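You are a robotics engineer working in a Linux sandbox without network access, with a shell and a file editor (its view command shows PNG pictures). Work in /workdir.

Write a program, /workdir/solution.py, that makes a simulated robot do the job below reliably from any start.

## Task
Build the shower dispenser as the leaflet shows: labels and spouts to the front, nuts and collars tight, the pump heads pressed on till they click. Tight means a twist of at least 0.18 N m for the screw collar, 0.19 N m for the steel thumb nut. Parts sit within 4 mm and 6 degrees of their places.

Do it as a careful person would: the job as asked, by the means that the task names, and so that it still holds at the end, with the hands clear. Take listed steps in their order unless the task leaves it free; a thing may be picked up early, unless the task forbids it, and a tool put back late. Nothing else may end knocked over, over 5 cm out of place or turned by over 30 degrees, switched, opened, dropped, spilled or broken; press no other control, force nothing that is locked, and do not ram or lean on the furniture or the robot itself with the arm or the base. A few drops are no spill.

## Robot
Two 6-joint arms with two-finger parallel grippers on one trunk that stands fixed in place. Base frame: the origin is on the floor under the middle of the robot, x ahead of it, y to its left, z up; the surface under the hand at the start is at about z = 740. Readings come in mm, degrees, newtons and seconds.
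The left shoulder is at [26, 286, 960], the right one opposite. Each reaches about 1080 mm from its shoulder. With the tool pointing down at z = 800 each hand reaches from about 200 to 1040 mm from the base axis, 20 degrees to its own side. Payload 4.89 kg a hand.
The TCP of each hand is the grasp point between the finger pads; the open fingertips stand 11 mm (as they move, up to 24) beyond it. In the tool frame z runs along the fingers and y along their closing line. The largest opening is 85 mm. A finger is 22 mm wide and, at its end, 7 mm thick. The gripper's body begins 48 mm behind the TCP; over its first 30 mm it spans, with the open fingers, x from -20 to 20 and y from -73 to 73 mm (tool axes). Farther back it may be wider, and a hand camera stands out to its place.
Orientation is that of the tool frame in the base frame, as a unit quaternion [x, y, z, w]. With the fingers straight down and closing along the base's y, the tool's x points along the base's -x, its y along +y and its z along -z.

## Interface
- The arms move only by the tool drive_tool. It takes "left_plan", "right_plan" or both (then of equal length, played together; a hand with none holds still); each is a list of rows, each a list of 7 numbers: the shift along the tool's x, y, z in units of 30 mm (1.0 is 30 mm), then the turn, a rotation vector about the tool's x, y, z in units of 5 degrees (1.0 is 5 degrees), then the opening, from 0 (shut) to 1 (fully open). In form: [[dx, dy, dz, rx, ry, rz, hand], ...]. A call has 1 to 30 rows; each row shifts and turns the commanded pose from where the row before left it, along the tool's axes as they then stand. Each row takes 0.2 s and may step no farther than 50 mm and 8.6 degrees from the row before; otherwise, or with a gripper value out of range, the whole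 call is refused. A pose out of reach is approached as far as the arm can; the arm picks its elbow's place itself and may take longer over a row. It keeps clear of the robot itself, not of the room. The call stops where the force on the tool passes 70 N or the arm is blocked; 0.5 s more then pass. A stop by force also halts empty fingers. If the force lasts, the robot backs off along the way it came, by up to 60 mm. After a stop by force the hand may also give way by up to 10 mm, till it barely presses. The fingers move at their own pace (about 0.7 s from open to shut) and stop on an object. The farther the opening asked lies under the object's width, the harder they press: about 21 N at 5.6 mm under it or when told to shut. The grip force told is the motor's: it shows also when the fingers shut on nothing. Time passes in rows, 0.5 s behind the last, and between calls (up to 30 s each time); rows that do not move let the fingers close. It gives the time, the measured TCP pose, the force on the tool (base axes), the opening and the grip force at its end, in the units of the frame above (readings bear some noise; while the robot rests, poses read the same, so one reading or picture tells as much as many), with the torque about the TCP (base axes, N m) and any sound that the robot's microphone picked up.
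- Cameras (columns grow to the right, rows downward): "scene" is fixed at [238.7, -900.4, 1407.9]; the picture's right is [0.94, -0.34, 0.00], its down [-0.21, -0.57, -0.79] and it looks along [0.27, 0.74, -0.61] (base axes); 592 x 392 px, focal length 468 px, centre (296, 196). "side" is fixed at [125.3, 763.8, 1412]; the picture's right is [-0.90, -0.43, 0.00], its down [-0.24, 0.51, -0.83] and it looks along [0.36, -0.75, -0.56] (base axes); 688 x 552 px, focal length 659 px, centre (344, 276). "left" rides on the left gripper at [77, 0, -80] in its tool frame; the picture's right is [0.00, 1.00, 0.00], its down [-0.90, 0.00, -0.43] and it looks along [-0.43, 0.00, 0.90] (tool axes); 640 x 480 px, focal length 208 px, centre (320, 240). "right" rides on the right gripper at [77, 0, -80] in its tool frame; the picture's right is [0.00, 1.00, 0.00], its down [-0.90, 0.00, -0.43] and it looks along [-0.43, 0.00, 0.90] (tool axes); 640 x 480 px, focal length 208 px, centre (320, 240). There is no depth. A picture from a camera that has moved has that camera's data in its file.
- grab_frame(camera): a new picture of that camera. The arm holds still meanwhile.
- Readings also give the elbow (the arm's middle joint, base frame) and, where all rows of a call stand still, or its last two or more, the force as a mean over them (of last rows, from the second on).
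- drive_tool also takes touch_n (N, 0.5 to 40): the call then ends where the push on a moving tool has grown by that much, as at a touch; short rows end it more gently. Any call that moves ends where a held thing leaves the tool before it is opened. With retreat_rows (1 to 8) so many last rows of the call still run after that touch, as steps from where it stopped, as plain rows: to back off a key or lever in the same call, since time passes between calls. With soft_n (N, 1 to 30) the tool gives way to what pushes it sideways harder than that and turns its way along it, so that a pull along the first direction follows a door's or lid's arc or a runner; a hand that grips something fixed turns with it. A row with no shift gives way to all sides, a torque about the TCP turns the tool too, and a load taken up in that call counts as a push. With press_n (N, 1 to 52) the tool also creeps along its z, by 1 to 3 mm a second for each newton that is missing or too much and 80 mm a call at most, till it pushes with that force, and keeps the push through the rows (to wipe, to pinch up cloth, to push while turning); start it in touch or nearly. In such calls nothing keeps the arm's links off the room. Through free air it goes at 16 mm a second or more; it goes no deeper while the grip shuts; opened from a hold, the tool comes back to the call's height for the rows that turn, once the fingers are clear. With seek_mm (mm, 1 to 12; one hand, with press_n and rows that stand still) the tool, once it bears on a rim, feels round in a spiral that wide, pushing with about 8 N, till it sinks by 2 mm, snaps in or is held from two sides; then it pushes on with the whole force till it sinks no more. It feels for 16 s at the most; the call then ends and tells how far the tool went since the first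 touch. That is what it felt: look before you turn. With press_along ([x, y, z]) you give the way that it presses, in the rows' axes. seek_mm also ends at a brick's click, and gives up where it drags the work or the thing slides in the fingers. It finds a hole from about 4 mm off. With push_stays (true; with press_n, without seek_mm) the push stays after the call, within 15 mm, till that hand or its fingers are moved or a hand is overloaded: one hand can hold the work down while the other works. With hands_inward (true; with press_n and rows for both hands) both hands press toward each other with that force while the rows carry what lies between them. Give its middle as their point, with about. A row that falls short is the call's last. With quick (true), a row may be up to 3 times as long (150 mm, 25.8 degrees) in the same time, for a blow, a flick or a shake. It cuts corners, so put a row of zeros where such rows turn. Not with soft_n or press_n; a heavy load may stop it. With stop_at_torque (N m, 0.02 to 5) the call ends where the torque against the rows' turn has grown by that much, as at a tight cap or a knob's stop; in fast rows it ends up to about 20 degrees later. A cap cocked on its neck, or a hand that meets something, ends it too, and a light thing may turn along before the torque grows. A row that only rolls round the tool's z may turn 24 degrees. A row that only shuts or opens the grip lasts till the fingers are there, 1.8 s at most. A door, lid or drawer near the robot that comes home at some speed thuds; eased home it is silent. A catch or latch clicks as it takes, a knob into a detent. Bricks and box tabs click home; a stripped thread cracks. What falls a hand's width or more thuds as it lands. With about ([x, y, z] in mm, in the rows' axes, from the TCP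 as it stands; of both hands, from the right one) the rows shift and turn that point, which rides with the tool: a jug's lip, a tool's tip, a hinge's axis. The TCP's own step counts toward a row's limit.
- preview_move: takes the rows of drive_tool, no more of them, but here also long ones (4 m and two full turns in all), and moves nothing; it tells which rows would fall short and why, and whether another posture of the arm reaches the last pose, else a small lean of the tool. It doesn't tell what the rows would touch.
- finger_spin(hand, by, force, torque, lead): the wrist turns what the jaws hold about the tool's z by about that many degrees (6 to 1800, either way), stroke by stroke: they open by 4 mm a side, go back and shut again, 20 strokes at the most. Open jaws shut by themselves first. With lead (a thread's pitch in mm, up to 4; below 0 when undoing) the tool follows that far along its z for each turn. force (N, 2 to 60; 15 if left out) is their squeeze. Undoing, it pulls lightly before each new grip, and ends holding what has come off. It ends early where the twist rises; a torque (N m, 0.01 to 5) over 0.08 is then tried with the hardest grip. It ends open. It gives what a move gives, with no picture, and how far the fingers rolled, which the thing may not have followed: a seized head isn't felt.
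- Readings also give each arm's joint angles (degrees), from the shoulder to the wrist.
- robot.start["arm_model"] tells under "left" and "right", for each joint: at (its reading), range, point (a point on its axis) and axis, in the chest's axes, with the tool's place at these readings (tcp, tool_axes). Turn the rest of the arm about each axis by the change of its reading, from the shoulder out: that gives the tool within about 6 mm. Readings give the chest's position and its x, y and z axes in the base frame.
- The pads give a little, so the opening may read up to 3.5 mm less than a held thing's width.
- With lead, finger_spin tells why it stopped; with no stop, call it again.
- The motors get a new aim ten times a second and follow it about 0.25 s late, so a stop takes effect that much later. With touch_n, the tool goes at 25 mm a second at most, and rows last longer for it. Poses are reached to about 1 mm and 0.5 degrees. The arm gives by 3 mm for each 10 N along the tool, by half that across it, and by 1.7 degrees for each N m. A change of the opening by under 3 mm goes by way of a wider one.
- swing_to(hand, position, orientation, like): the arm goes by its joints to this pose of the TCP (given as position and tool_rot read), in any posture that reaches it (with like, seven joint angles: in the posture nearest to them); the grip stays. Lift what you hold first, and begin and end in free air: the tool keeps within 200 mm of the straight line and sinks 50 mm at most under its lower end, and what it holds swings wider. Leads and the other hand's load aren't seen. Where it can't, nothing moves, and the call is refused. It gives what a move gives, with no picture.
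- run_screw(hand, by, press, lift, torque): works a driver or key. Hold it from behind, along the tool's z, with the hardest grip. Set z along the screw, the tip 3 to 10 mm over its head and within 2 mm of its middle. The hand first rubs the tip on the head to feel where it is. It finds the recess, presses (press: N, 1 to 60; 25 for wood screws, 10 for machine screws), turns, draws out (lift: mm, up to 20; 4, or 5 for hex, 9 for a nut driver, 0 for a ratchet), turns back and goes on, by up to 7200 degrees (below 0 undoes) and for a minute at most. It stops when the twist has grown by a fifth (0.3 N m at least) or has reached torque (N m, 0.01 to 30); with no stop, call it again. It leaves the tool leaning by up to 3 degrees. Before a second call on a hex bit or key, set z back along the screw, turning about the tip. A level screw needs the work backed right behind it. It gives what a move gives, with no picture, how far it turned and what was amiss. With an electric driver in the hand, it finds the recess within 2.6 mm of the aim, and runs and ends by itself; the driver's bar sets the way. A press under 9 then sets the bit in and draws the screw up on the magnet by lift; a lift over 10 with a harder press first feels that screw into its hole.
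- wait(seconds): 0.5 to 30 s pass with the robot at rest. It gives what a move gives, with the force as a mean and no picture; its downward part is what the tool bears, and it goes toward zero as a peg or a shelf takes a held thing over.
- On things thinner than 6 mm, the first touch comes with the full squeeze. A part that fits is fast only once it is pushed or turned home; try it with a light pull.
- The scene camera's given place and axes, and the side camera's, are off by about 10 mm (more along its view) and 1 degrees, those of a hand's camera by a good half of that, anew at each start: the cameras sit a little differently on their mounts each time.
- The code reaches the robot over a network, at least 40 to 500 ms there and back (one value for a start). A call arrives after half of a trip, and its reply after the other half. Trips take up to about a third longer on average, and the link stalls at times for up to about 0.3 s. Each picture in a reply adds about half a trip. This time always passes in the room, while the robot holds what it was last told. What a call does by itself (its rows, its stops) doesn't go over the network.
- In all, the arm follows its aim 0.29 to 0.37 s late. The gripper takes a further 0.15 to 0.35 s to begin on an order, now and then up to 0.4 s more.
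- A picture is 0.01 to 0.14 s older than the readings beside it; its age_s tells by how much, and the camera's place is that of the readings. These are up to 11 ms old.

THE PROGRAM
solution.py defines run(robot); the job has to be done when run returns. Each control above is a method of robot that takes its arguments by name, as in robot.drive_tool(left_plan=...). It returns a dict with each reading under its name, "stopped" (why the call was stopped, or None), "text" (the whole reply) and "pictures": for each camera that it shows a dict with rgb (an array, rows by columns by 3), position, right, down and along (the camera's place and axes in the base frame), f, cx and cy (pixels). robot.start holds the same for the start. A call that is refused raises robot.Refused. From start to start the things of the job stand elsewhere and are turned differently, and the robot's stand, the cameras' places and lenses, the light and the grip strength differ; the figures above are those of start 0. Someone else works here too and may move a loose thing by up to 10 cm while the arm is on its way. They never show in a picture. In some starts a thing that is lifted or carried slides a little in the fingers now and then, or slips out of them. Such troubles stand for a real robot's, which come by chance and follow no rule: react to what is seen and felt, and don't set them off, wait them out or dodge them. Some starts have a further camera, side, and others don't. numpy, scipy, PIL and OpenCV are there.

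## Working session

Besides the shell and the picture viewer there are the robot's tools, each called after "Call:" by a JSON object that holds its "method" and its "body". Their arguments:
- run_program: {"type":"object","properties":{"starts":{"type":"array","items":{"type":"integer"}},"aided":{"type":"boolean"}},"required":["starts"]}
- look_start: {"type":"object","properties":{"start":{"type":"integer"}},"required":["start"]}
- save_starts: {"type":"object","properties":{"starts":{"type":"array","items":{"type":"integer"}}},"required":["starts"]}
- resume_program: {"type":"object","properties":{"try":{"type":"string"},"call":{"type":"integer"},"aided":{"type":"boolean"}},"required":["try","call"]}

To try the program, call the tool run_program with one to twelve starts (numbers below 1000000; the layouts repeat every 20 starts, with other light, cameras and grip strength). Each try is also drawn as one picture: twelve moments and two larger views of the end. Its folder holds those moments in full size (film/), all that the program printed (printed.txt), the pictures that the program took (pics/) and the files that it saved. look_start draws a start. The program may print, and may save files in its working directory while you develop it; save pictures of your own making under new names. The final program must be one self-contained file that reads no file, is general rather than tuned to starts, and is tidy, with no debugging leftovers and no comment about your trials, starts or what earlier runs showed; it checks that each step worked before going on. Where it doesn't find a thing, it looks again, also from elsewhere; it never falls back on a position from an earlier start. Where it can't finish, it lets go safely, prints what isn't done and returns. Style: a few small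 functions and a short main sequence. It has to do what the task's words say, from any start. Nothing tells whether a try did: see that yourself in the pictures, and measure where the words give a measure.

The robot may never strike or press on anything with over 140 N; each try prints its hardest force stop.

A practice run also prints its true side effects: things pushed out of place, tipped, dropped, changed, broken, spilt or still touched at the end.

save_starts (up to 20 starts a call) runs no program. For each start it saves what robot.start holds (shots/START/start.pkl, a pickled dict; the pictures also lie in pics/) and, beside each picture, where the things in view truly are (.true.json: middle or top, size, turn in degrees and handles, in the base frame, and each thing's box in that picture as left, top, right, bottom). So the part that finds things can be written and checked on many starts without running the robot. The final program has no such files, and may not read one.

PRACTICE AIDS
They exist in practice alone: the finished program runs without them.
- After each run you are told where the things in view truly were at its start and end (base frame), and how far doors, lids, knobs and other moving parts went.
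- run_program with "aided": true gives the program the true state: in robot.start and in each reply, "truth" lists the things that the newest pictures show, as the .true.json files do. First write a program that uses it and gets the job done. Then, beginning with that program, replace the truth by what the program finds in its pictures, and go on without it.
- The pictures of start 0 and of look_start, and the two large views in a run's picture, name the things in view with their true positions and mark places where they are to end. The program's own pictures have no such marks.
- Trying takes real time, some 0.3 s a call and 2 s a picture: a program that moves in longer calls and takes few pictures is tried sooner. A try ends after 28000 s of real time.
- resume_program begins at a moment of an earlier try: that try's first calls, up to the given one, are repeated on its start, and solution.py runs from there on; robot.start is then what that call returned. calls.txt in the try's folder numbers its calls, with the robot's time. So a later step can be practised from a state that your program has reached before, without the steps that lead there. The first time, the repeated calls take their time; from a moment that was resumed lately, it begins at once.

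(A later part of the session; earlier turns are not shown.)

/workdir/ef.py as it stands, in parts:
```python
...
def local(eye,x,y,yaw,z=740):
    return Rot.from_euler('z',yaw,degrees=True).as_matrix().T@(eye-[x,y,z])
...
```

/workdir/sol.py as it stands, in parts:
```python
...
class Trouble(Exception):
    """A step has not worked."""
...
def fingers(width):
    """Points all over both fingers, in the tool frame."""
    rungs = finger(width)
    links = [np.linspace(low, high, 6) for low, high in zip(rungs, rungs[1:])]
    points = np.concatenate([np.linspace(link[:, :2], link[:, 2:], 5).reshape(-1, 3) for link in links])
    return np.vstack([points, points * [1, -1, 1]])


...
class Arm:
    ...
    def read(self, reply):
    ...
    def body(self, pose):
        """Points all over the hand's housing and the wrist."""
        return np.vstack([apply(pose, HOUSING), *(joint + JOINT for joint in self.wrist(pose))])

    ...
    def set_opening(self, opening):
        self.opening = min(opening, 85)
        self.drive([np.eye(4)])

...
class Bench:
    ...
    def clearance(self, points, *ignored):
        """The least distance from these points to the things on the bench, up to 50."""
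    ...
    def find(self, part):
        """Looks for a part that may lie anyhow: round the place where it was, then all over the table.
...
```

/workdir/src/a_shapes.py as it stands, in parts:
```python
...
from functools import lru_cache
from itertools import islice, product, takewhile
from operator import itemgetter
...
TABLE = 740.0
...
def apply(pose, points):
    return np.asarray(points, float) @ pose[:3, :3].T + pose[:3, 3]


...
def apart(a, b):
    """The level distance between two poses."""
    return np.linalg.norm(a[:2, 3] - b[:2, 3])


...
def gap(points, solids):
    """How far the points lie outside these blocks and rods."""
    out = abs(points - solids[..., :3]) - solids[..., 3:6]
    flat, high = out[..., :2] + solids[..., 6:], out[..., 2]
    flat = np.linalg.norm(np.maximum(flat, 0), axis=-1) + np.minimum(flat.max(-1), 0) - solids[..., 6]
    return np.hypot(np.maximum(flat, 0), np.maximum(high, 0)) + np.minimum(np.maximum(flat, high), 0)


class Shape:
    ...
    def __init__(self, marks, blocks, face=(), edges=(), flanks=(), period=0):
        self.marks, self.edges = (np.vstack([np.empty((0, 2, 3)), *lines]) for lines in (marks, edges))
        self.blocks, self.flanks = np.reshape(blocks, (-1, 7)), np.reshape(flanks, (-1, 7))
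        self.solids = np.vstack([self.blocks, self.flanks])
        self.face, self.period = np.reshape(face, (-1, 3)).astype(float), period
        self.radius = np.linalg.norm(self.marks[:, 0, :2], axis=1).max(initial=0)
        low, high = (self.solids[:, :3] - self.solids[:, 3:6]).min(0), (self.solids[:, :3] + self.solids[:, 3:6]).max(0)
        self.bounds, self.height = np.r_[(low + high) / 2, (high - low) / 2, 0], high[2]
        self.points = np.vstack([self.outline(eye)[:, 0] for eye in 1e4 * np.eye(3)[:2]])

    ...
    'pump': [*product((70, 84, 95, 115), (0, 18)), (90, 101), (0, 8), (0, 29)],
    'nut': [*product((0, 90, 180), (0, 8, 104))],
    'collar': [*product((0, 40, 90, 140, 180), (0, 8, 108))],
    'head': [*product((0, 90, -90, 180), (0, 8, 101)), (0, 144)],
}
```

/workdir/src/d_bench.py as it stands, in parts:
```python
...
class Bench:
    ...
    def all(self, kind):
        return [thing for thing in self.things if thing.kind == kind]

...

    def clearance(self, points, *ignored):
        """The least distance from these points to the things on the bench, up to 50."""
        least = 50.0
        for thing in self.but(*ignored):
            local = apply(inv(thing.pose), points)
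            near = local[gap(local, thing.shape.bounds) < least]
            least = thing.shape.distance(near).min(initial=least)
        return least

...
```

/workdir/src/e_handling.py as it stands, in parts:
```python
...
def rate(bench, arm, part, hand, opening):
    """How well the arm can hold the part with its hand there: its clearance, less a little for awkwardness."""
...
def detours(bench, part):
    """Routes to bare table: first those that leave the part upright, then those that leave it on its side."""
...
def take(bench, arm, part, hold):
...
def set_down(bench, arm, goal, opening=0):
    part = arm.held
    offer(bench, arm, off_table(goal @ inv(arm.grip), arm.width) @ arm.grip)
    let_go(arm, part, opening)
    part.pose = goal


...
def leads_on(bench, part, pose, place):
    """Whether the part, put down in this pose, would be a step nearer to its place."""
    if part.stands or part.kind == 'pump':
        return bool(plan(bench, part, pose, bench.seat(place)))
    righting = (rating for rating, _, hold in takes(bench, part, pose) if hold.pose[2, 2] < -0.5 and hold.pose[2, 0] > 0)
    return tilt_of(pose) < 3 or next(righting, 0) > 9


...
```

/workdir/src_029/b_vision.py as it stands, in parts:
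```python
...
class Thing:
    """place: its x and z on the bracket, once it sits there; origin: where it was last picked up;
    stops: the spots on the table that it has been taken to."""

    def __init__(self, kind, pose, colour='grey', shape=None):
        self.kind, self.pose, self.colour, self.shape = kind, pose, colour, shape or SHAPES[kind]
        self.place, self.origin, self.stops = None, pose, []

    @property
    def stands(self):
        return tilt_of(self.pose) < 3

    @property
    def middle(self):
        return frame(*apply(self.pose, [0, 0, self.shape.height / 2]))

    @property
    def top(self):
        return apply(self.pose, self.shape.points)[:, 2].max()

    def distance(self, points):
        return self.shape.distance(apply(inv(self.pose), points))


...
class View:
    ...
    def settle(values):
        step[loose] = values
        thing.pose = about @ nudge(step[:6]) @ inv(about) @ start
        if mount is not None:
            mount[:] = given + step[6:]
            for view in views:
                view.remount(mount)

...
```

```bash
cd /workdir && cat src/e_*.py src/f_*.py
```

```text
# ---------------------------------------------------------------- handling one part

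ANY = tuple(range(0, 360, 15))
# tips: the fingertips' height over the part's foot; width: as gripped; wide, loose: the openings to take it and
# to let it go; turns: the hand's yaws on it; spins: the yaws that it may have in its place; stops: heights over
# its place at which to take aim; proud: how far over its place it rests before it is screwed or pressed home
Handling = namedtuple('Handling', 'tips width wide loose turns spins stops proud')
HANDLING = {
    'bottle': Handling(64, 50, 72, 60, SIDES, (0,), (24,), 0),
    'bar': Handling(1.5, 40, 54, 50, (0, 180), (0, 180), (32,), 0),
    'nut': Handling(2.5, 24, 44, 36, ANY, ANY, (21,), 6),
    'pump': Handling(97, 12, 34, 30, ANY, ANY, (97, 42), 0),
    'collar': Handling(3, 33, 52, 44, ANY, ANY, (48, 20), 6),
    'head': Handling(3, 24, 44, 36, ANY[4:9] + ANY[16:21], (0,), (14,), 5),
}
# Where a part that has fallen over can be taken, the best first: the place on its axis,
# its width there, and how far past the axis the fingertips reach.
WAISTS = {
    'bottle': [*((z, 50, depth) for depth in (14, 2, -12) for z in (62, 40, 18)), (101, 24, 6)],
    'bar': [(4, 40, 2.5)],
    'nut': [(9.5, 24, 5), (9.5, 24, 2)],
    'pump': [(110.5, 12, 6), (110.5, 12, 2.5), (80, 15, 3)],
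    'collar': [(9, 33, 7), (9, 33, 2.5)],
    'head': [(-2, 24, 2), (8, 24, 3)],
}
# pose: the hand's, in the part's frame; flaw: how much worse it is than the best hold
Hold = namedtuple('Hold', 'pose width wide flaw')
# goal: the part's pose at the end; on the way to a seat, its pose against that seat
Route = namedtuple('Route', 'arm hold goal')


def from_above(kind, turn):
    how = HANDLING[kind]
    return Hold(frame(z=how.tips + fingertip(how.width), yaw=turn) @ DOWN, how.width, how.wide, 0)


def off_table(hand, width):
    """The hand's pose, raised as far as its fingers need to clear the table."""
    lowest = min(apply(hand, fingers(opening))[:, 2].min() for opening in (width, width + 12))
    return raised(hand, max(0, TABLE + 1 - lowest))


def holds(part, pose):
    """The ways to take the part in this pose: from above if it stands, else aslant, or by its two ends."""
    turns, height, found = HANDLING[part.kind].turns, part.shape.height, []
    if tilt_of(pose) < 3:
        return [from_above(part.kind, turn) for turn in turns]
    ways = [(frame(yaw=turn) @ DOWN @ nudge([0, 0, 0, 0, lean, 0]), WAISTS[part.kind])
            for turn, lean in product({*SIDES, *turns[::2]}, range(-180, 180, 18))]
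    if height < 30:
        ways += [(frame(yaw=turn) @ nudge([0, 0, 0, side, 0, 0]), [(height / 2, height, 5)]) for turn in ANY for side in (90, -90)]
    for way, waists in ways:
        for rank, (z, width, depth) in enumerate(waists if (pose @ way)[2, 2] < -0.5 else ()):
            hand = pose @ frame(z=z) @ way @ frame(z=depth - fingertip(width))
            hold = inv(pose) @ off_table(hand, width)
            lift = (pose @ hold - hand)[2, 3]
            if lift < 10 and part.shape.distance(apply(hold, np.vstack([fingers(width + 3), HOUSING]))).min() > 0.2:
                found.append(Hold(hold, width, width + 12, 0.2 * rank))
    return found


def rate(bench, arm, part, hand, opening):
    """How well the arm can hold the part with its hand there: its clearance, less a little for awkwardness."""
    if hand[2, 2] > -0.5 or not arm.reaches(raised(hand, HANDLING[part.kind].stops[0] + 10)):
        return -np.inf
    body = arm.body(hand)
    room = min(bench.clearance(np.vstack([body, apply(hand, fingers(opening))]), part), body[:, 2].min() - TABLE - 5, 12)
    return room - abs(arm.twist(hand)) / 200 - max(0, 1 - arm.spare(hand) / 100) - (1 + hand[2, 2]) - 3 * abs(hand[2, 1])


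def takes(bench, part, pose):
    """The ways in which an arm can take the part in this pose, each as (rating, arm, hold), the best first."""
    rated = [(rate(bench, arm, part, pose @ hold.pose, hold.wide) - hold.flaw, arm, hold)
             for hold in holds(part, pose) for arm in bench.arms]
    return sorted((way for way in rated if way[0] > 0.5), key=itemgetter(0), reverse=True)


def plan(bench, part, start, seat):
    """The best route for taking the part from start to this seat, or None."""
    how, best = HANDLING[part.kind], (2, None)
    for take, arm, hold in takes(bench, part, start):
        for spin in (frame(yaw=yaw) for yaw in how.spins if 0.9 * take + 1.1 > best[0]):
            put = rate(bench, arm, part, seat @ spin @ hold.pose, how.loose)
            best = max(best, (0.8 * min(take, put) + 0.1 * (take + put), Route(arm, hold, spin)), key=itemgetter(0))
    return best[1]


def free_spots(bench, part):
    """Places of bare table, those midway between the arms first."""
    first, spots = bench.all('rest')[0].pose[0, 3] - 60, []
    poses = [frame(x, y, TABLE) for x in np.arange(first, 750, 30) for y in range(-420, 421, 30)]
    for pose in sorted(poses, key=lambda pose: -min(arm.spare(pose @ DOWN) for arm in bench.arms)):
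        if all(apart(pose, other) > 50 for other in (part.middle, *part.stops, *spots)):
            if bench.clearance(apply(pose, np.vstack([dots(part.shape.radius, 10), [0, 0, 10]])), part) > 35:
                spots.append(pose)
    return spots[:12]


def detours(bench, part):
    """Routes to bare table: first those that leave the part upright, then those that leave it on its side."""
    spots, ways = free_spots(bench, part), takes(bench, part, part.pose)
    for angle, (_, arm, hold) in product((90, -90) if part.kind == 'pump' else (0, 90, -90), ways):
        lie = part.shape.laid(hold.pose[:3, int(abs(hold.pose[2, 1]) < 0.5)] * angle)
        for spot in spots if (lie @ hold.pose)[2, 2] < -0.5 else ():
            goals = [spot @ frame(yaw=yaw) @ lie for yaw in ANY]
            rated = [(rate(bench, arm, part, off_table(goal @ hold.pose, hold.width), 85), goal) for goal in goals]
            for put, goal in sorted(rated, key=itemgetter(0), reverse=True):
                if put > 8 and bench.clearance(apply(goal, part.shape.points), part) > 20:
                    yield Route(arm, hold, goal)


def inspect(bench, arm, part):
    """Goes over the part and finds it precisely."""
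    for _ in range(2):
        bench.go(arm, bench.vantage(arm, part.middle, max(930, part.top + 90)))
        view = arm.look()
        if bench.spot(part, [view]):
            return bench.watch(view, part)
        if not bench.spot(part, [view], 120, 180):
            break
    raise Trouble(f'the {part.kind} is not where it was')


def regard(arm, view):
    """Measures how the held part sits in the fingers; tells how far it has slid sideways. One view can't tell a
    small part's slide toward the camera from one along the fingers, so only long parts are fitted freely."""
    part, before, trials = arm.held, arm.held.pose, []
    for z in (0, 3, -3, 7, 12, 18):
        part.pose = arm.pose @ frame(z=z) @ arm.grip
        turn = 10 * (part.kind in ('bottle', 'bar'))
        trials.append((fit(part, [view], slack=(0, 0, 4, 0, 0, turn), about=arm.pose) - 0.05 * bool(z), part.pose))
    share, part.pose = max([(0.35, before), *trials], key=itemgetter(0))
    pose = part.pose
    if part.kind not in ('bottle', 'bar', 'pump') or refit(part, [view], slack=(4, 0.5, 4, 0, 2, turn), about=arm.pose) < share + 0.1:
        part.pose = pose
    arm.grip = inv(arm.pose) @ part.pose
    ends = part.shape.outline(np.zeros(3))[:, 0]
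    return np.linalg.norm((apply(part.pose, ends) - apply(before, ends))[:, :2], axis=1).max()


def overlap(part, hand):
    """How far the fingers of the hand in this pose reach below the part's top."""
    return part.top - apply(hand, fingers(HANDLING[part.kind].width))[:, 2].min()


def grasp(bench, arm, part, hold):
    over = overlap(part, part.pose @ hold.pose) + 12
    arm.opening = hold.wide
    bench.go(arm, raised(part.pose @ hold.pose, over + 25))
    if not bench.spot(part, [arm.look()], turn=25):
        raise Trouble(f'the {part.kind} has moved')
    hand = part.pose @ hold.pose
    arm.settle(raised(hand, over), 1)
    arm.move(raised(hand, 1), step=5, touch_n=8)
    if arm.pose[2, 3] - hand[2, 3] > 4.5:
        raise Trouble('the fingers have met something')
    arm.settle(hand, 0.8)
    arm.set_opening(0)
    if abs(arm.width - hold.width) > 4:
        raise Trouble(f'the fingers have missed the {part.kind}')
    view = arm.look()
    part.pose = arm.pose @ frame(0, -(inv(arm.pose) @ part.pose)[1, 3]) @ inv(arm.pose) @ part.pose
    refit(part, [view], slack=(1.2, 0.5, 0, 0, 0, 3 * (part.kind in ('bottle', 'bar'))), about=arm.pose)
    arm.hold(part)


def take(bench, arm, part, hold):
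    grasp(bench, arm, part, hold)
    part.origin, arm.clicked = part.pose, False
    if arm.move(raised(arm.pose, 10), step=5, touch_n=20)['stopped']:
        arm.held = None
        raise Trouble(f'the {part.kind} is held fast')
    arm.move(raised(arm.pose, HANDLING[part.kind].stops[0]), step=12)


def let_go(arm, part, opening=0):
    """Opens the fingers and lifts them clear of the part."""
    arm.held = None
    arm.set_opening(opening or HANDLING[part.kind].loose)
    arm.move(raised(arm.pose, overlap(part, arm.pose) + 25), step=15)


def offer(bench, arm, goal):
    """Brings the held part down onto goal; tells how far over it the part has come to rest."""
    part, how = arm.held, HANDLING[arm.held.kind]

    def aim(height):
        return raised(goal, height) @ inv(arm.grip)

    def height():
        return part.pose[2, 3] - goal[2, 3]

    bench.go(arm, aim(how.stops[0] + 25))
    regard(arm, arm.look())
    for stop, following in zip(how.stops, (*how.stops[1:], -2)):
        for _ in range(4):
            arm.settle(aim(stop))
            if regard(arm, arm.look()) < 0.6:
                break
        arm.lower(aim(following), 5)
        if height() > max(following, how.proud, 4) + 2.5:
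            arm.drive([np.eye(4)] * 3, press_n=6, seek_mm=3, press_along=(-arm.pose[2, :3]).tolist())
            arm.lower(raised(arm.pose, min(-0.5, following - height())), 5)
        if height() > max(following, how.proud, 4) + 2.5:
            break
    return height()


def set_down(bench, arm, goal, opening=0):
    part = arm.held
    offer(bench, arm, off_table(goal @ inv(arm.grip), arm.width) @ arm.grip)
    let_go(arm, part, opening)
    part.pose = goal


def locate_assembly(bench, arm):
    """Finds the bracket with all that is on it, looking square across it."""
    for back in (80, 30, 110):
        pose = bench.bracket.pose
        bench.go(arm, bench.vantage(arm, pose, 950, back, yaw_of(pose) + np.array([90, -90])))
        view = arm.look()
        if bench.spot_assembly(view):
            return
        bench.spot_assembly(view, 120, 60)
    raise Trouble('the bracket does not show clearly')


def sight(bench, route, place):
    """Takes a small part near its place and finds the assembly from there; tells whether it could."""
    arm = route.arm
    hand = raised(bench.seat(place) @ route.goal @ route.hold.pose, HANDLING[arm.held.kind].stops[0] + 55)
    bench.go(arm, bench.vantage(arm, hand, hand[2, 3], 15, [yaw_of(hand)]))
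    return bench.spot_assembly(arm.look())


def insert(bench, route, place):
    """Puts the held part in its place, as far as it goes by itself, and keeps hold of it."""
    arm, part, how = route.arm, route.arm.held, HANDLING[route.arm.held.kind]
    for attempt in range(3):
        if attempt or part.kind not in ('bottle', 'bar') and not sight(bench, route, place):
            locate_assembly(bench, arm)
        height = offer(bench, arm, bench.seat(place) @ route.goal)
        if height < max(how.proud, 4) + 2.5:
            return
        arm.move(raised(arm.pose, how.stops[0] + 15 - height), step=10)
    raise Trouble(f'the {part.kind} does not go into its place')


def leads_on(bench, part, pose, place):
    """Whether the part, put down in this pose, would be a step nearer to its place."""
    if part.stands or part.kind == 'pump':
        return bool(plan(bench, part, pose, bench.seat(place)))
    righting = (rating for rating, _, hold in takes(bench, part, pose) if hold.pose[2, 2] < -0.5 and hold.pose[2, 0] > 0)
    return tilt_of(pose) < 3 or next(righting, 0) > 9


def relay(bench, part, place):
    """Puts the part where a hand can take it on from: on bare table, an upright pump in a free bottle."""
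    if part.kind == 'pump' and part.stands:
        for neck in ((x, place[1]) for x in POCKETS):
            vacant = all(apart(bench.seat(neck), pump.pose) > 20 for pump in bench.all('pump'))
            route = vacant and plan(bench, part, part.pose, bench.seat(neck))
            if route and plan(bench, part, bench.seat(neck), bench.seat(place)):
                take(bench, route.arm, part, route.hold)
                insert(bench, route, neck)
                let_go(route.arm, part)
                part.pose = bench.seat(neck)
                return
    else:
        for arm, hold, goal in islice(detours(bench, part), 100):
            if leads_on(bench, part, goal, place):
                part.stops.append(goal)
                take(bench, arm, part, hold)
                set_down(bench, arm, goal, 85)
                return part.stands or bench.find(part)
    raise Trouble(f'no hand can get at the {part.kind}')


def bring(bench, part, place):
    """Takes the part to its place, by way of other spots if need be; gives the arm that holds it."""
    for _ in range(4):
        route = plan(bench, part, part.pose, bench.seat(place))
        arm = route.arm if route else bench.nearest_arm(part.pose)
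        arm.opening = 85.0 if part.kind in ('bottle', 'bar') else HANDLING[part.kind].wide + 10
        if part.kind in ('bottle', 'bar'):
            locate_assembly(bench, arm)
        inspect(bench, arm, part)
        if part.kind in ('pump', 'bar') or part.stands and (part.kind != 'bottle' or bench.face_label(arm, part)):
            if route := plan(bench, part, part.pose, bench.seat(place)):
                take(bench, route.arm, part, route.hold)
                insert(bench, route, place)
                return route.arm
        relay(bench, part, place)
    raise Trouble(f'no hand can bring the {part.kind} to its place')


# ---------------------------------------------------------------- the job

PITCHES = {'nut': 1, 'collar': 3}
TIGHT = 0.3


def tighten(bench, arm, part, seat):
    """Screws the part home, with the hand centred on the thread; takes it off again if it does not run true."""
    how, pitch = HANDLING[part.kind], PITCHES[part.kind]
    axis = frame(*(seat + part.pose)[:2, 3] / 2, seat[2, 3] + how.proud)
    arm.held = None
    arm.set_opening(how.loose)
    arm.settle(axis @ from_above(part.kind, yaw_of(arm.pose)).pose, 0.3)
    travel, tight = 0, False
    for _ in range(6):
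        if not tight and travel < how.proud + 3:
            reply = arm.spin(by=min(1800, (how.proud + 3.5 - travel) * 360 / pitch), torque=TIGHT, lead=pitch)
            travel += reply['fingers rolled'] * pitch / 360
            tight = 'rose to the torque' in (reply['stopped'] or '')
    if tight and travel > how.proud - 1.5:
        return let_go(arm, part)
    for _ in range(4):
        arm.spin(by=-1800, torque=2 * TIGHT, lead=-pitch)
        if abs(arm.width - how.width) < 4:
            part.pose = arm.pose @ inv(from_above(part.kind, 0).pose)
            arm.hold(part)
            break
    raise Trouble(f'the {part.kind} has not run home on its thread')


def press_on(bench, arm, part, seat):
    """Takes hold of the head anew where it rests on its stem, turns its spout to the front and presses it till it clicks."""
    how, turn = HANDLING[part.kind], yaw_of(inv(arm.grip))
    let_go(arm, part)
    if not arm.clicked:
        part.pose = raised(seat, how.proud)
        grasp(bench, arm, part, from_above(part.kind, turn))
        arm.settle(frame(*part.pose[:3, 3], yaw_of(seat)) @ inv(arm.grip))
        arm.lower(raised(arm.pose, -how.proud - 8), 19)
        let_go(arm, part)
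    if not arm.clicked:
        arm.set_opening(0)
        arm.lower(raised(arm.pose, -45), 30)
        arm.move(raised(arm.pose, 35), step=15)
    if not arm.clicked:
        raise Trouble('the head has not clicked')


def leave(bench, arm, part, seat):
    let_go(arm, part)


def confirm(bench, arm, part):
    """Checks by sight that the part sits in its place."""
    arm.opening = 85
    for back in (0, 60, -40):
        bench.go(arm, bench.vantage(arm, part.pose, part.pose[2, 3] + part.shape.height + 70, back))
        view = arm.look()
        seen = bench.spot_assembly(view) and candidates(part, bench.but(part), [view], 6, 10)
        if seen and apart(seen[0].pose, part.pose) < 3.5:
            if not part.shape.period or abs(wrap(yaw_of(seen[0].pose) - yaw_of(part.pose))) < 5:
                return True
    return False


def recover(bench, part):
    """Frees the hands after a step that failed; a part that is still held goes back where it came from."""
    part.place = None
    for arm in bench.arms:
        with suppress(Trouble):
            if arm.held:
                set_down(bench, arm, part.origin)
        with suppress(Trouble):
            if arm.held:
                arm.lower(raised(arm.pose, TABLE - arm.pose[2, 3]), 5)
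        arm.held = None
        with suppress(Trouble):
            if arm.pose[2, 3] < 950:
                arm.set_opening(max(arm.width, HANDLING[part.kind].loose))
                arm.move(arm.climb(arm.pose, 950)[0], step=15)


def install(bench, part, place):
    finish = {'nut': tighten, 'collar': tighten, 'head': press_on}.get(part.kind, leave)
    for attempt in range(8):
        try:
            if attempt and not bench.find(part):
                break
            arm = bring(bench, part, place)
            finish(bench, arm, part, bench.seat(place))
            part.place, part.pose = place, bench.seat(place)
            if confirm(bench, arm, part):
                return
            if finish is not leave:
                return print(f'A {part.kind} is fast, but does not show clearly in its place.')
            raise Trouble(f'the {part.kind} is not seen in its place')
        except Trouble as trouble:
            print(f'Trouble: {trouble}.')
            recover(bench, part)
    raise Trouble(f'a {part.kind} could not be fitted')


def make_room(bench, bar):
    """Pushes the empty bracket off the bar, from inside its middle pocket, till a hand will fit between the two."""
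    hand = apply(bar.pose @ from_above('bar', 0).pose, np.vstack([fingers(HANDLING['bar'].wide), HOUSING]))
    filled = [('bracket', frame()), *(('bottle', frame(x, 0, 8)) for x in POCKETS)]
    arm = bench.nearest_arm(bench.bracket.pose)
    for _ in range(3):
        locate_assembly(bench, arm)
        start = bench.bracket.pose
        away = -np.sign(apply(inv(start), bar.pose[:3, 3])[1])
        distance = next((y for y in range(50) if all(
            Thing(kind, start @ frame(0, y * away) @ place).distance(hand).min() > 2.5 for kind, place in filled)), 50)
        if distance < 2:
            return
        inside = min((start @ frame(z=14 + fingertip(15), yaw=yaw) @ DOWN for yaw in (90, -90)), key=lambda pose: abs(arm.twist(pose)))
        arm.opening = 15
        bench.go(arm, raised(inside, 40))
        arm.lower(inside, 8)
        for push in (distance + 18, distance + 14):
            arm.move(frame(*start[:3, 1] * away * push) @ inside, step=4, touch_n=40)
        arm.move(raised(arm.pose, 80))
        arm.opening = 85
        bench.shift_assembly(start @ frame(0, away * (distance + 3)))


def build(bench):
    bench.survey()
    _, rack, bench.bracket, *bottles = (bench.pick(kind, colour) for kind, colour, *_ in STOCK[:6])
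    bench.bracket.place = (0, 0)
    make_room(bench, bench.pick('bar'))
    for bottle, x in zip(bottles, POCKETS):
        install(bench, bottle, (x, 8))
    install(bench, bench.pick('bar'), (0, 93))
    for x in STUDS:
        install(bench, bench.pick('nut'), (x, 101))
    for kind, z in (('pump', 29), ('collar', 108), ('head', 141)):
        for x in sorted(POCKETS, key=lambda x: -apart(bench.seat((x, z)), rack.pose)):
            install(bench, bench.pick(kind), (x, z))


def run(robot):
    bench = Bench(robot)
    try:
        build(bench)
        print('The dispenser is built.')
    except Trouble as trouble:
        fitted = ', '.join(thing.kind for thing in bench.mounted() if thing is not bench.bracket) or 'nothing'
        print(f'The dispenser is not finished: {trouble}. Fitted so far: {fitted}.')
    for arm in bench.arms:
        with suppress(Trouble):
            bench.travel(arm, bench.berth(arm))
```

```bash
cd /workdir && cat dbg.py tp4.py tp5.py tw2.py x3.py; cat lg.sh
```

```text
# ======== development logging
import time as _time, traceback as _tb, pickle as _pk
_LOG = open('log.txt', 'w', buffering=1); _S = dict(t=0, truth=[], n=0, snaps=[])
def _log(*a): print(f"[{_S['t']:.0f} #{_S['n']}]", *a, file=_LOG)
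def _fmt(p): return f"({p[0,3]:.1f},{p[1,3]:.1f},{p[2,3]:.1f} y{yaw_of(p):.1f} t{tilt_of(p):.1f})"
def _true(thing):
    c = apply(thing.pose, [0, {'head': -11.7, 'bracket': 2}.get(thing.kind, 0), thing.shape.height / 2])
    T = [t for t in _S['truth'] if [k for k in ('bracket','bottle','bar','nut','collar','head','pump','leaflet','') if k in t['name']][0] == thing.kind]
    if not T: return ''
    t = min(T, key=lambda t: np.linalg.norm(c - t['centre']))
    return f" err{np.round(c - t['centre'], 1).tolist()} Tyaw {t['yaw']} Ttilt {t['tilt']}"
class _Robot:
    def __init__(s, r): s.r = r; s.start = r.start; s.Refused = r.Refused
    def __getattr__(s, name):
        f = getattr(s.r, name)
        def call(**k):
            r = f(**k); _S['n'] += 1
            if 'time' in r: _S['t'] = r['time']
            if name == 'grab_frame': _S['truth'] = r.get('truth', [])
            opts = {a: b for a, b in k.items() if 'plan' not in a}
            if name != 'grab_frame':
                h = k.get('hand') or ('left' if 'left_plan' in k else 'right')
                extra = [l for l in r['text'].split('\n') if not l.startswith(('left_', 'right_', 'chest', 'time', 'left joints', 'right joints', 'truth'))]
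                if opts or extra:
                    _log('   ', h[0], name if name != 'drive_tool' else '', opts, r[h + '_position'], 'F', r[h + '_ft_force'], 'w', r[h + '_gripper_width'], ' | '.join(extra).replace("the force on the tool changed by as much as was asked; the commanded pose now lies on the row's line, as far along as the tool got", 'TOUCH')[:330])
            return r
        return call
def _wrap(owner, name, after=None, before=None):
    f = getattr(owner, name) if owner else globals()[name]
    def g(*a, **k):
        if before: _log(name, before(*a, **k))
        r = f(*a, **k)
        if after: _log(name, after(r, *a, **k))
        return r
    setattr(owner, name, g) if owner else globals().__setitem__(name, g)
_refit = refit
def refit(thing, views, others=(), **k):
    p0 = thing.pose; q = _refit(thing, views, others, **k); _S['q'] = round(q, 2)
    _S['snaps'].append((_S['n'], thing.kind, thing.colour, p0, thing.pose, q, [(o.kind, o.pose, o.colour, o.place) for o in others], k, [(v.n, v.tool, v.width, v.mount_, v.given) for v in views], _S['truth']))
    return q
_scan = scan
def scan(*a, **k):
    _S['q'] = None
    for i, p in enumerate(_scan(*a, **k)):
        if not i: _S['sc'] = round(p[0], 2)
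        yield p
_identify = identify
def identify(part, others, views, reach):
    n = len(_S['snaps']); p0 = part.pose; r = _identify(part, others, views, reach); del _S['snaps'][n:]
    _S['snaps'].append((_S['n'], part.kind, part.colour, p0, r[1], r[0], [(o.kind, o.pose, o.colour, o.place) for o in others], dict(identify=reach), [(v.n, v.tool, v.width, v.mount_, v.given) for v in views], _S['truth']))
    _log('identify', part.kind, reach, f"q {r[0]:.2f}", _fmt(r[1]), _true(Thing(part.kind, r[1]))); return r
_vi = View.__init__
def _init(s, picture, mount):
    _vi(s, picture, mount); s.n, s.tool, s.width, s.mount_ = picture['n'], picture['tool'], picture['width'], np.copy(mount)
View.__init__ = _init
_pic = Arm.picture
Arm.picture = lambda s: _pic(s) | {'n': f"{_S['n']:03d}_{s.name}"}
_wrap(Bench, 'spot', after=lambda r, b, t, v, reach=12, *a, **k: f"{t.kind} r{reach} {r} sc {_S['sc']} q {_S['q']} {_fmt(t.pose)}{_true(t)}")
_wrap(Bench, 'find', before=lambda b, t: t.kind)
_wrap(Bench, 'calibrate', after=lambda r, b, arm, p: f"{arm.name} {arm.mount.round(2).tolist()} {r and _fmt(r.pose)}")
_wrap(Bench, 'take_stock', after=lambda r, b, v: ' '.join(f"{t.kind}{_fmt(t.pose)}" for t in b.things))
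_wrap(None, 'print_on', after=lambda r, b, side, *a: f"{side} {r}")
def _g(arm):
    g = arm.grip @ frame(z=HANDLING[arm.held.kind].tips + fingertip(HANDLING[arm.held.kind].width)); z = g[:3, 2]
    return f"in hand {g[:3,3].round(1).tolist()} lean x{np.degrees(z[0]):.1f} y{np.degrees(z[1]):.1f} turn {yaw_of(inv(arm.grip)):.1f}"
_wrap(None, 'regard', after=lambda r, arm, v: f"{arm.held.kind} slid {r:.1f} sc 0 q {fit(Thing(arm.held.kind, arm.held.pose), [v], slack=(.01,0,0,0,0,0), reaches=(1.2,)):.2f} w {arm.width} {_g(arm)} {_fmt(arm.held.pose)}{_true(arm.held)}")
_wrap(Bench, 'spot_assembly', after=lambda r, b, v, reach=8, *a: f"r{reach} {r} sc {_S['sc']} q {_S['q']} {_fmt(b.bracket.pose)}{_true(b.bracket)}")
_wrap(None, 'install', before=lambda b, p, pl: f"==== {p.kind} {p.colour} {_fmt(p.pose)} -> {pl} {_fmt(b.seat(pl))}")
_wrap(None, 'grasp', before=lambda b, arm, p, hold: f"{arm.name} {_fmt(hold.pose)} w{hold.width} hand {_fmt(p.pose @ hold.pose)} twist {arm.twist(p.pose @ hold.pose):.0f}")
_wrap(None, 'set_down', before=lambda b, arm, goal, *a: f"{_fmt(goal)} hand {_fmt(goal @ inv(arm.grip))} twist {arm.twist(goal @ inv(arm.grip)):.0f}")
_wrap(None, 'offer', after=lambda r, b, arm, goal: f"{arm.held.kind} rests {r:.1f} off {apart(arm.held.pose, goal):.1f}")
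_wrap(None, 'confirm', after=lambda r, b, arm, p: f"{p.kind} {r} sc {_S['sc']} q {_S['q']}{_true(p)} yaw {yaw_of(p.pose):.1f}")
for _n in ('relay', 'recover', 'make_room'): _wrap(None, _n, before=lambda *a: '')
_print = print
def print(*a, **k):
    _print(*a, **k)
    if 'file' not in k: _log('PRINT', *a)
_run = run
def run(robot):
    try: _run(_Robot(robot))
    except Exception: _log(_tb.format_exc()); _print(_tb.format_exc()[-600:])
    _pk.dump(_S['snaps'], open('snaps.pkl', 'wb')); _log('cpu', _time.process_time())
import sys,time,pickle
from sol import *
class R: start=pickle.load(open('shots/0/start.pkl','rb'))
def d(arm,hand): return f"{arm.name[0]} tilt{180-tilt_of(hand):.0f} cam{hand[2,0]:+.1f} tw{arm.twist(hand):.0f} sp{arm.spare(hand):.0f}"
for run in sys.argv[1:]:
  seen=[]
  for n,k,c,p0,p,q,others,opt,views,truth in pickle.load(open(f'runs/{run}/snaps.pkl','rb')):
    if opt.get('identify')!=30 or q<.6 or tilt_of(p)<8 or any(apart(p,s)<5 for s in seen): continue
    seen.append(p)
    b=Bench(R);b.things=[]
    for kk,pp,cc,pl in others: t=Thing(kk,pp,cc);t.place=pl;b.things.append(t)
    part=Thing(k,p,c);b.things.append(part);b.bracket=b.all('bracket')[0]
    t0=time.time();W=takes(b,part,p)
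    out=f"{run} #{n} {k} at {part.middle[:3,3].round()} t{tilt_of(p):.0f}: {len(W)} takes best {W[0][0] if W else 0:.1f}"
    for i,rt in enumerate(islice(detours(b,part),100)):
        if leads_on(b,part,rt.goal,(0,29)):
            out+=f" || #{i} w{rt.hold.width} {rate(b,rt.arm,part,p@rt.hold.pose,rt.hold.wide):.1f} {d(rt.arm,p@rt.hold.pose)} -> {d(rt.arm,rt.goal@rt.hold.pose)} lands {rt.goal[:2,3].round()} y{yaw_of(rt.goal):.0f} t{tilt_of(rt.goal):.0f}";break
    print(out,f'{time.time()-t0:.1f}s',flush=True)
import sys,time,pickle
from sol import *
class R: start=pickle.load(open('shots/0/start.pkl','rb'))
def d(arm,hand): return f"{arm.name[0]} tilt{180-tilt_of(hand):.0f} cam{hand[2,0]:+.1f} cl{hand[2,1]:+.1f} tw{arm.twist(hand):.0f} sp{arm.spare(hand):.0f}"
def scene(run,N):
  for n,k,c,p0,p,q,others,opt,views,truth in pickle.load(open(f'runs/{run}/snaps.pkl','rb')):
    if n==N and k in HANDLING:
        b=Bench(R);b.things=[]
        for kk,pp,cc,pl in others: t=Thing(kk,pp,cc);t.place=pl;b.things.append(t)
        part=Thing(k,p,c);b.things.append(part);b.bracket=b.all('bracket')[0];return b,part
if __name__=='__main__':
    b,part=scene(sys.argv[1],int(sys.argv[2]));p=part.pose;print(p.round(2))
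    H=holds(part,p);print(len(H))
    for r,arm,h in takes(b,part,p)[:30]: print(round(r,1),h.width,h.pose[:3,3].round(),h.pose[:3,2].round(1),h.pose[:3,1].round(1),d(arm,p@h.pose))
import sys,pickle
from sol import *
class R: start=pickle.load(open('shots/0/start.pkl','rb'))
run,N=sys.argv[1],int(sys.argv[2])
for n,k,c,p0,p,q,others,opt,views,truth in pickle.load(open(f'runs/{run}/snaps.pkl','rb')):
    if n==N:
        b=Bench(R);tool=views[0][1];arm=b.arms['left' in views[0][0]]
        for dz in (0,-10,-25,-55):
            T=raised(tool,dz);print(dz,T[:3,3].round(),T[:3,2].round(2),T[:3,0].round(2),'wrist',np.round(arm.wrist(T)).tolist(),'twist',round(arm.twist(T)))
            for kk,pp,cc,pl in others:
                d=Thing(kk,pp).distance(arm.bulk(T))
                if d.min()<60: print('    ',kk,pp[:3,3].round(),d.min().round(1),arm.bulk(T)[d.argmin()].round(),d.argmin())
        break

# ======== experiment: let parts fall on purpose during the job
_drive = Arm.drive; _X = dict(rng=None, plan={})
def _dropping(arm, steps, **options):
    part = arm.held
    if _X['rng'] is None and arm.mount.any(): _X['rng'] = np.random.default_rng(int(abs(arm.mount[0]) * 1e4))
    if part and not options and len(steps) > 1:
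        rng = _X['rng']
        if id(part) not in _X['plan']:
            _X['plan'][id(part)] = rng.uniform(40, 420) if rng.random() < CHANCE.get(part.kind, 0) else 1e9
        way = np.cumsum([np.linalg.norm(s[:3, 3]) for s in steps]); left = _X['plan'][id(part)]
        if way[-1] > left:
            k = int(np.searchsorted(way, left)); _X['plan'][id(part)] = 1e9
            rows = [[*s[:3, 3] / 30, *Rotation.from_matrix(s[:3, :3]).as_rotvec(degrees=True) / 5, 0 if i < k - 1 else (arm.width + 25) / 85] for i, s in enumerate(steps[:k + 2][:30])]
            arm.read(arm.robot.drive_tool(**{arm.name + '_plan': np.array(rows).tolist()}))
            arm.held = None; _log('DROP', part.kind, _fmt(part.pose))
            raise Trouble(f'the {part.kind} was let fall')
        _X['plan'][id(part)] = left - way[-1]
    return _drive(arm, steps, **options)
Arm.drive = _dropping
_install = install
def install(bench, part, place):
    if part.kind == STOP: raise Trouble('end of test')
    _install(bench, part, place)
#!/bin/bash
# lg.sh run from to
awk -v a=$2 -v b=$3 '{n=$2; gsub(/[#\]]/,"",n); if ($1 !~ /^\[/ || (n+0>=a && n+0<=b)) print}' runs/$1/log.txt | sed -e 's/stopped in row/row/; s/(left hand)//; s/(right hand)//' | cut -c1-${4:-250}
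```

```bash
cd /workdir && cp -r src src_030 && python - <<'EOF'
import re
def sub(f,a,b):
    s=open(f).read(); assert s.count(a)==1,(f,a,s.count(a)); open(f,'w').write(s.replace(a,b))
e='src/e_handling.py'
sub(e,"""    body = arm.body(hand)
    room = min(bench.clearance(np.vstack([body, apply(hand, fingers(opening))]), part), body[:, 2].min() - TABLE - 5, 12)
""","""    body, rises = arm.body(hand), range(0, 100 if hand[2, 2] > -0.99 else 1, 12)
    points = np.vstack([body, apply(hand, fingers(opening))])
    swept = np.vstack([points + [0, 0, rise] for rise in rises])
    room = min(bench.clearance(swept, part), body[:, 2].min() - TABLE - 5, 12)
""")
sub(e,'''"""How well the arm can hold the part with its hand there: its clearance, less a little for awkwardness."""''',
'''"""How well the hand can hold the part there: its clearance on the way down, less a little for awkwardness."""''')
sub(e,"""        for arm, hold, goal in islice(detours(bench, part), 100):
            if leads_on(bench, part, goal, place):
                part.stops.append(goal)
                take(bench, arm, part, hold)
                set_down(bench, arm, goal, 85)
                return part.stands or bench.find(part)
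""","""        routes = [*islice(detours(bench, part), 100)]
        for arm, hold, goal in chain((route for route in routes if leads_on(bench, part, route.goal, place)), routes):
            part.stops.append(goal)
            take(bench, arm, part, hold)
            set_down(bench, arm, goal, 85)
            return part.stands or bench.find(part)
""")
sub(e,"""'head': [(-2, 24, 2), (8, 24, 3)],""","""'head': [(-2, 24, 2), (-4, 24, 2), (8, 24, 3)],""")
sub('src/a_shapes.py',"from itertools import islice,","from itertools import chain, islice,")
sub('src/a_shapes.py',"""'nut': [*product((0, 90, 180), (0, 8, 104))],""","""'nut': [*product((0, 90, 180), (0, 8, 104)), (37, 0)],""")
sub('src/a_shapes.py',"""(0, 8, 101)), (0, 144)],""","""(0, 8, 101)), (125, 0), (-125, 0), (0, 144)],""")
EOF
./build.sh; export OMP_NUM_THREADS=1 OPENBLAS_NUM_THREADS=1; (timeout 550 python tp4.py 030_start207 030_start200 030_start201 030_start202 030_start203 030_start204 &  timeout 550 python tp4.py 030_start205 030_start206 030_start208 030_start209 029_start188 029_start186; wait)
```

```text
030_start205 #642 head at [720. 352. 752.] t89: 14 takes best 11.8 || #0 w24 11.2 l tilt35 cam-0.6 tw-75 sp316 -> l tilt54 cam+0.8 tw-55 sp96 lands [534. -90.] y60 t0 3.0s
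030_start207 #672 head at [750. 202. 755.] t127: 70 takes best 11.2 || #2 w24 11.2 l tilt7 cam+0.0 tw-81 sp161 -> l tilt36 cam-0.6 tw-38 sp181 lands [ 512. -141.] y-75 t90 8.2s
030_start200 #125 bottle at [638. 197. 765.] t90: 141 takes best 11.9 || #0 w50 11.8 r tilt36 cam-0.6 tw1 sp202 -> r tilt54 cam+0.8 tw81 sp92 lands [614. 150.] y-45 t0 7.2s
030_start205 #684 head at [ 534. -103.  752.] t89: 65 takes best 11.9 || #0 w24 8.4 l tilt37 cam-0.6 tw-93 sp196 -> l tilt54 cam+0.8 tw104 sp270 lands [ 504. -150.] y-105 t0 17.4s
029_start188 #131 bottle at [668. 331. 765.] t91: 124 takes best 11.5 || #0 w50 11.4 l tilt37 cam-0.6 tw-71 sp268 -> l tilt54 cam+0.8 tw52 sp275 lands [555. 180.] y-105 t0 8.4s
029_start188 #261 bottle at [527. -78. 768.] t85: 154 takes best 11.9 || #0 w50 11.8 r tilt32 cam-0.5 tw-11 sp104 -> r tilt54 cam+0.8 tw33 sp94 lands [555.   0.] y-90 t0 6.8s
030_start200 #791 collar at [ 527. -451.  749.] t176: 39 takes best 11.8 || #19 w33 10.4 r tilt50 cam+0.8 tw-108 sp39 -> r tilt36 cam-0.6 tw141 sp208 lands [ 468. -278.] y-60 t90 41.4s
030_start200 #1065 collar at [552. 208. 756.] t90: 61 takes best 11.9 || #0 w33 10.7 l tilt36 cam-0.6 tw-133 sp289 -> l tilt54 cam+0.8 tw152 sp84 lands [524. 120.] y-45 t0 6.4s
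029_start188 #623 collar at [569.  -9. 749.] t179: 162 takes best 12.0 || #5 w33 11.2 l tilt53 cam+0.8 tw-62 sp155 -> l tilt36 cam-0.6 tw-112 sp313 lands [529.  38.] y60 t90 32.6s
030_start202 #98 bottle at [731. -63. 764.] t91: 132 takes best 11.5 || #0 w50 11.3 r tilt37 cam+0.6 tw-79 sp169 -> r tilt54 cam-0.8 tw-102 sp109 lands [ 451. -330.] y-75 t0 9.3s
029_start188 #663 collar at [528.  36. 755.] t90: 64 takes best 12.0 || #9 w33 12.0 l tilt1 cam-0.0 tw-2 sp236 -> l tilt0 cam+0.0 tw-74 sp247 lands [557. -21.] y-105 t90 28.3s
029_start188 #715 collar at [561. -18. 757.] t89: 51 takes best 12.0 || #2 w33 12.0 l tilt1 cam-0.0 tw-1 sp254 -> l tilt0 cam-0.0 tw-18 sp235 lands [518.  36.] y-45 t90 7.1s
029_start188 #763 collar at [583.  24. 756.] t90: 28 takes best 11.9 || #9 w33 11.9 l tilt0 cam+0.0 tw11 sp259 -> l tilt0 cam+0.0 tw-74 sp247 lands [557. -21.] y-105 t90 17.3s
029_start188 #806 collar at [525.  93. 756.] t91: 63 takes best 11.9 || #10 w33 11.9 l tilt1 cam+0.0 tw6 sp238 -> l tilt0 cam-0.0 tw-77 sp265 lands [557.   9.] y-105 t90 31.6s
029_start188 #868 collar at [555. -90. 756.] t90: 43 takes best 11.8 || #10 w33 11.7 l tilt19 cam-0.3 tw6 sp175 -> l tilt18 cam-0.3 tw-84 sp285 lands [557.   9.] y-105 t90 20.1s
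029_start188 #941 collar at [ 492. -183.  756.] t90: 53 takes best 11.8 || #10 w33 11.6 l tilt8 cam-0.0 tw-3 sp180 -> l tilt0 cam+0.0 tw-77 sp265 lands [557.   9.] y-105 t90 20.3s
029_start188 #986 collar at [554. 152. 757.] t89: 57 takes best 12.0 || #10 w33 12.0 l tilt1 cam-0.0 tw-0 sp261 -> l tilt0 cam+0.0 tw-77 sp265 lands [557.   9.] y-105 t90 20.5s
029_start188 #1049 collar at [ 431. -123.  756.] t90: 76 takes best 11.9 || #0 w33 10.6 r tilt37 cam-0.6 tw141 sp206 -> r tilt54 cam+0.8 tw46 sp137 lands [555.   0.] y-75 t0 17.1s
029_start186 #286 pump at [ 648. -307.  749.] t84: 14 takes best 11.3 || #0 w12 11.3 r tilt31 cam+0.5 tw51 sp169 -> r tilt36 cam+0.6 tw54 sp137 lands [520. -89.] y105 t90 7.7s
```

```bash
cd /workdir && python - <<'EOF'
def sub(f,a,b):
    s=open(f).read(); assert s.count(a)==1,(f,a,s.count(a)); open(f,'w').write(s.replace(a,b))
e='src/e_handling.py'
sub('src/d_bench.py',"near = local[gap(local, thing.shape.bounds) < least]","near = local[(abs(local - thing.shape.centre) < thing.shape.half + least).all(1)]")
sub('src/a_shapes.py',"self.bounds, self.height = np.r_[(low + high) / 2, (high - low) / 2, 0], high[2]","self.centre, self.half, self.height = (low + high) / 2, (high - low) / 2, high[2]")
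sub('src/d_bench.py','''    def clearance(self, points, *ignored):
        """The least distance from these points to the things on the bench, up to 50."""
        least = 50.0
''','''    def clearance(self, points, *ignored, least=50.0):
        """The least distance from these points to the things on the bench, if it is under the given one."""
''')
sub(e,"room = min(bench.clearance(swept, part), body[:, 2].min() - TABLE - 5, 12)","room = min(bench.clearance(swept, part, least=12), body[:, 2].min() - TABLE - 5)")
sub('src/b_vision.py','''    stops: the spots on the table that it has been taken to."""''','''    stops: the spots on the table that it has been taken to; misses: the hand poses that have failed to take it."""''')
sub('src/b_vision.py',"self.place, self.origin, self.stops = None, pose, []","self.place, self.origin, self.stops, self.misses = None, pose, [], []")
sub(e,'''    rated = [(rate(bench, arm, part, pose @ hold.pose, hold.wide) - hold.flaw, arm, hold)
             for hold in holds(part, pose) for arm in bench.arms]
''','''    rated = []
    for hold in holds(part, pose):
        hand = pose @ hold.pose
        misses = sum(apart(hand, miss) < 15 and np.allclose(hand[:3, :3], miss[:3, :3], atol=0.5) for miss in part.misses)
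        rated += [(rate(bench, arm, part, hand, hold.wide) - hold.flaw - 2 * misses, arm, hold) for arm in bench.arms]
''')
sub(e,'''    if arm.pose[2, 3] - hand[2, 3] > 4.5:
        raise Trouble('the fingers have met something')
    arm.settle(hand, 0.8)
    arm.set_opening(0)
    if abs(arm.width - hold.width) > 4:
        raise Trouble(f'the fingers have missed the {part.kind}')
''','''    if arm.pose[2, 3] - hand[2, 3] < 4.5:
        arm.settle(hand, 0.8)
        arm.set_opening(0)
    if abs(arm.width - hold.width) > 4:
        part.misses.append(hand)
        raise Trouble(f'the fingers have missed the {part.kind}')
''')
EOF
grep -n "bounds" src/*.py dbg.py; ./build.sh; export OMP_NUM_THREADS=1 OPENBLAS_NUM_THREADS=1; timeout 550 python tp4.py 030_start207 030_start200
```

```text
030_start207 #672 head at [750. 202. 755.] t127: 70 takes best 11.2 || #2 w24 11.2 l tilt7 cam+0.0 tw-81 sp161 -> l tilt36 cam-0.6 tw-38 sp181 lands [ 512. -141.] y-75 t90 4.5s
030_start200 #125 bottle at [638. 197. 765.] t90: 141 takes best 11.9 || #0 w50 11.8 r tilt36 cam-0.6 tw1 sp202 -> r tilt54 cam+0.8 tw81 sp92 lands [614. 150.] y-45 t0 3.8s
030_start200 #791 collar at [ 527. -451.  749.] t176: 39 takes best 11.8 || #19 w33 10.4 r tilt50 cam+0.8 tw-108 sp39 -> r tilt36 cam-0.6 tw141 sp208 lands [ 468. -278.] y-60 t90 24.6s
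030_start200 #1065 collar at [552. 208. 756.] t90: 61 takes best 11.9 || #0 w33 10.7 l tilt36 cam-0.6 tw-133 sp289 -> l tilt54 cam+0.8 tw152 sp84 lands [524. 120.] y-45 t0 3.8s
```

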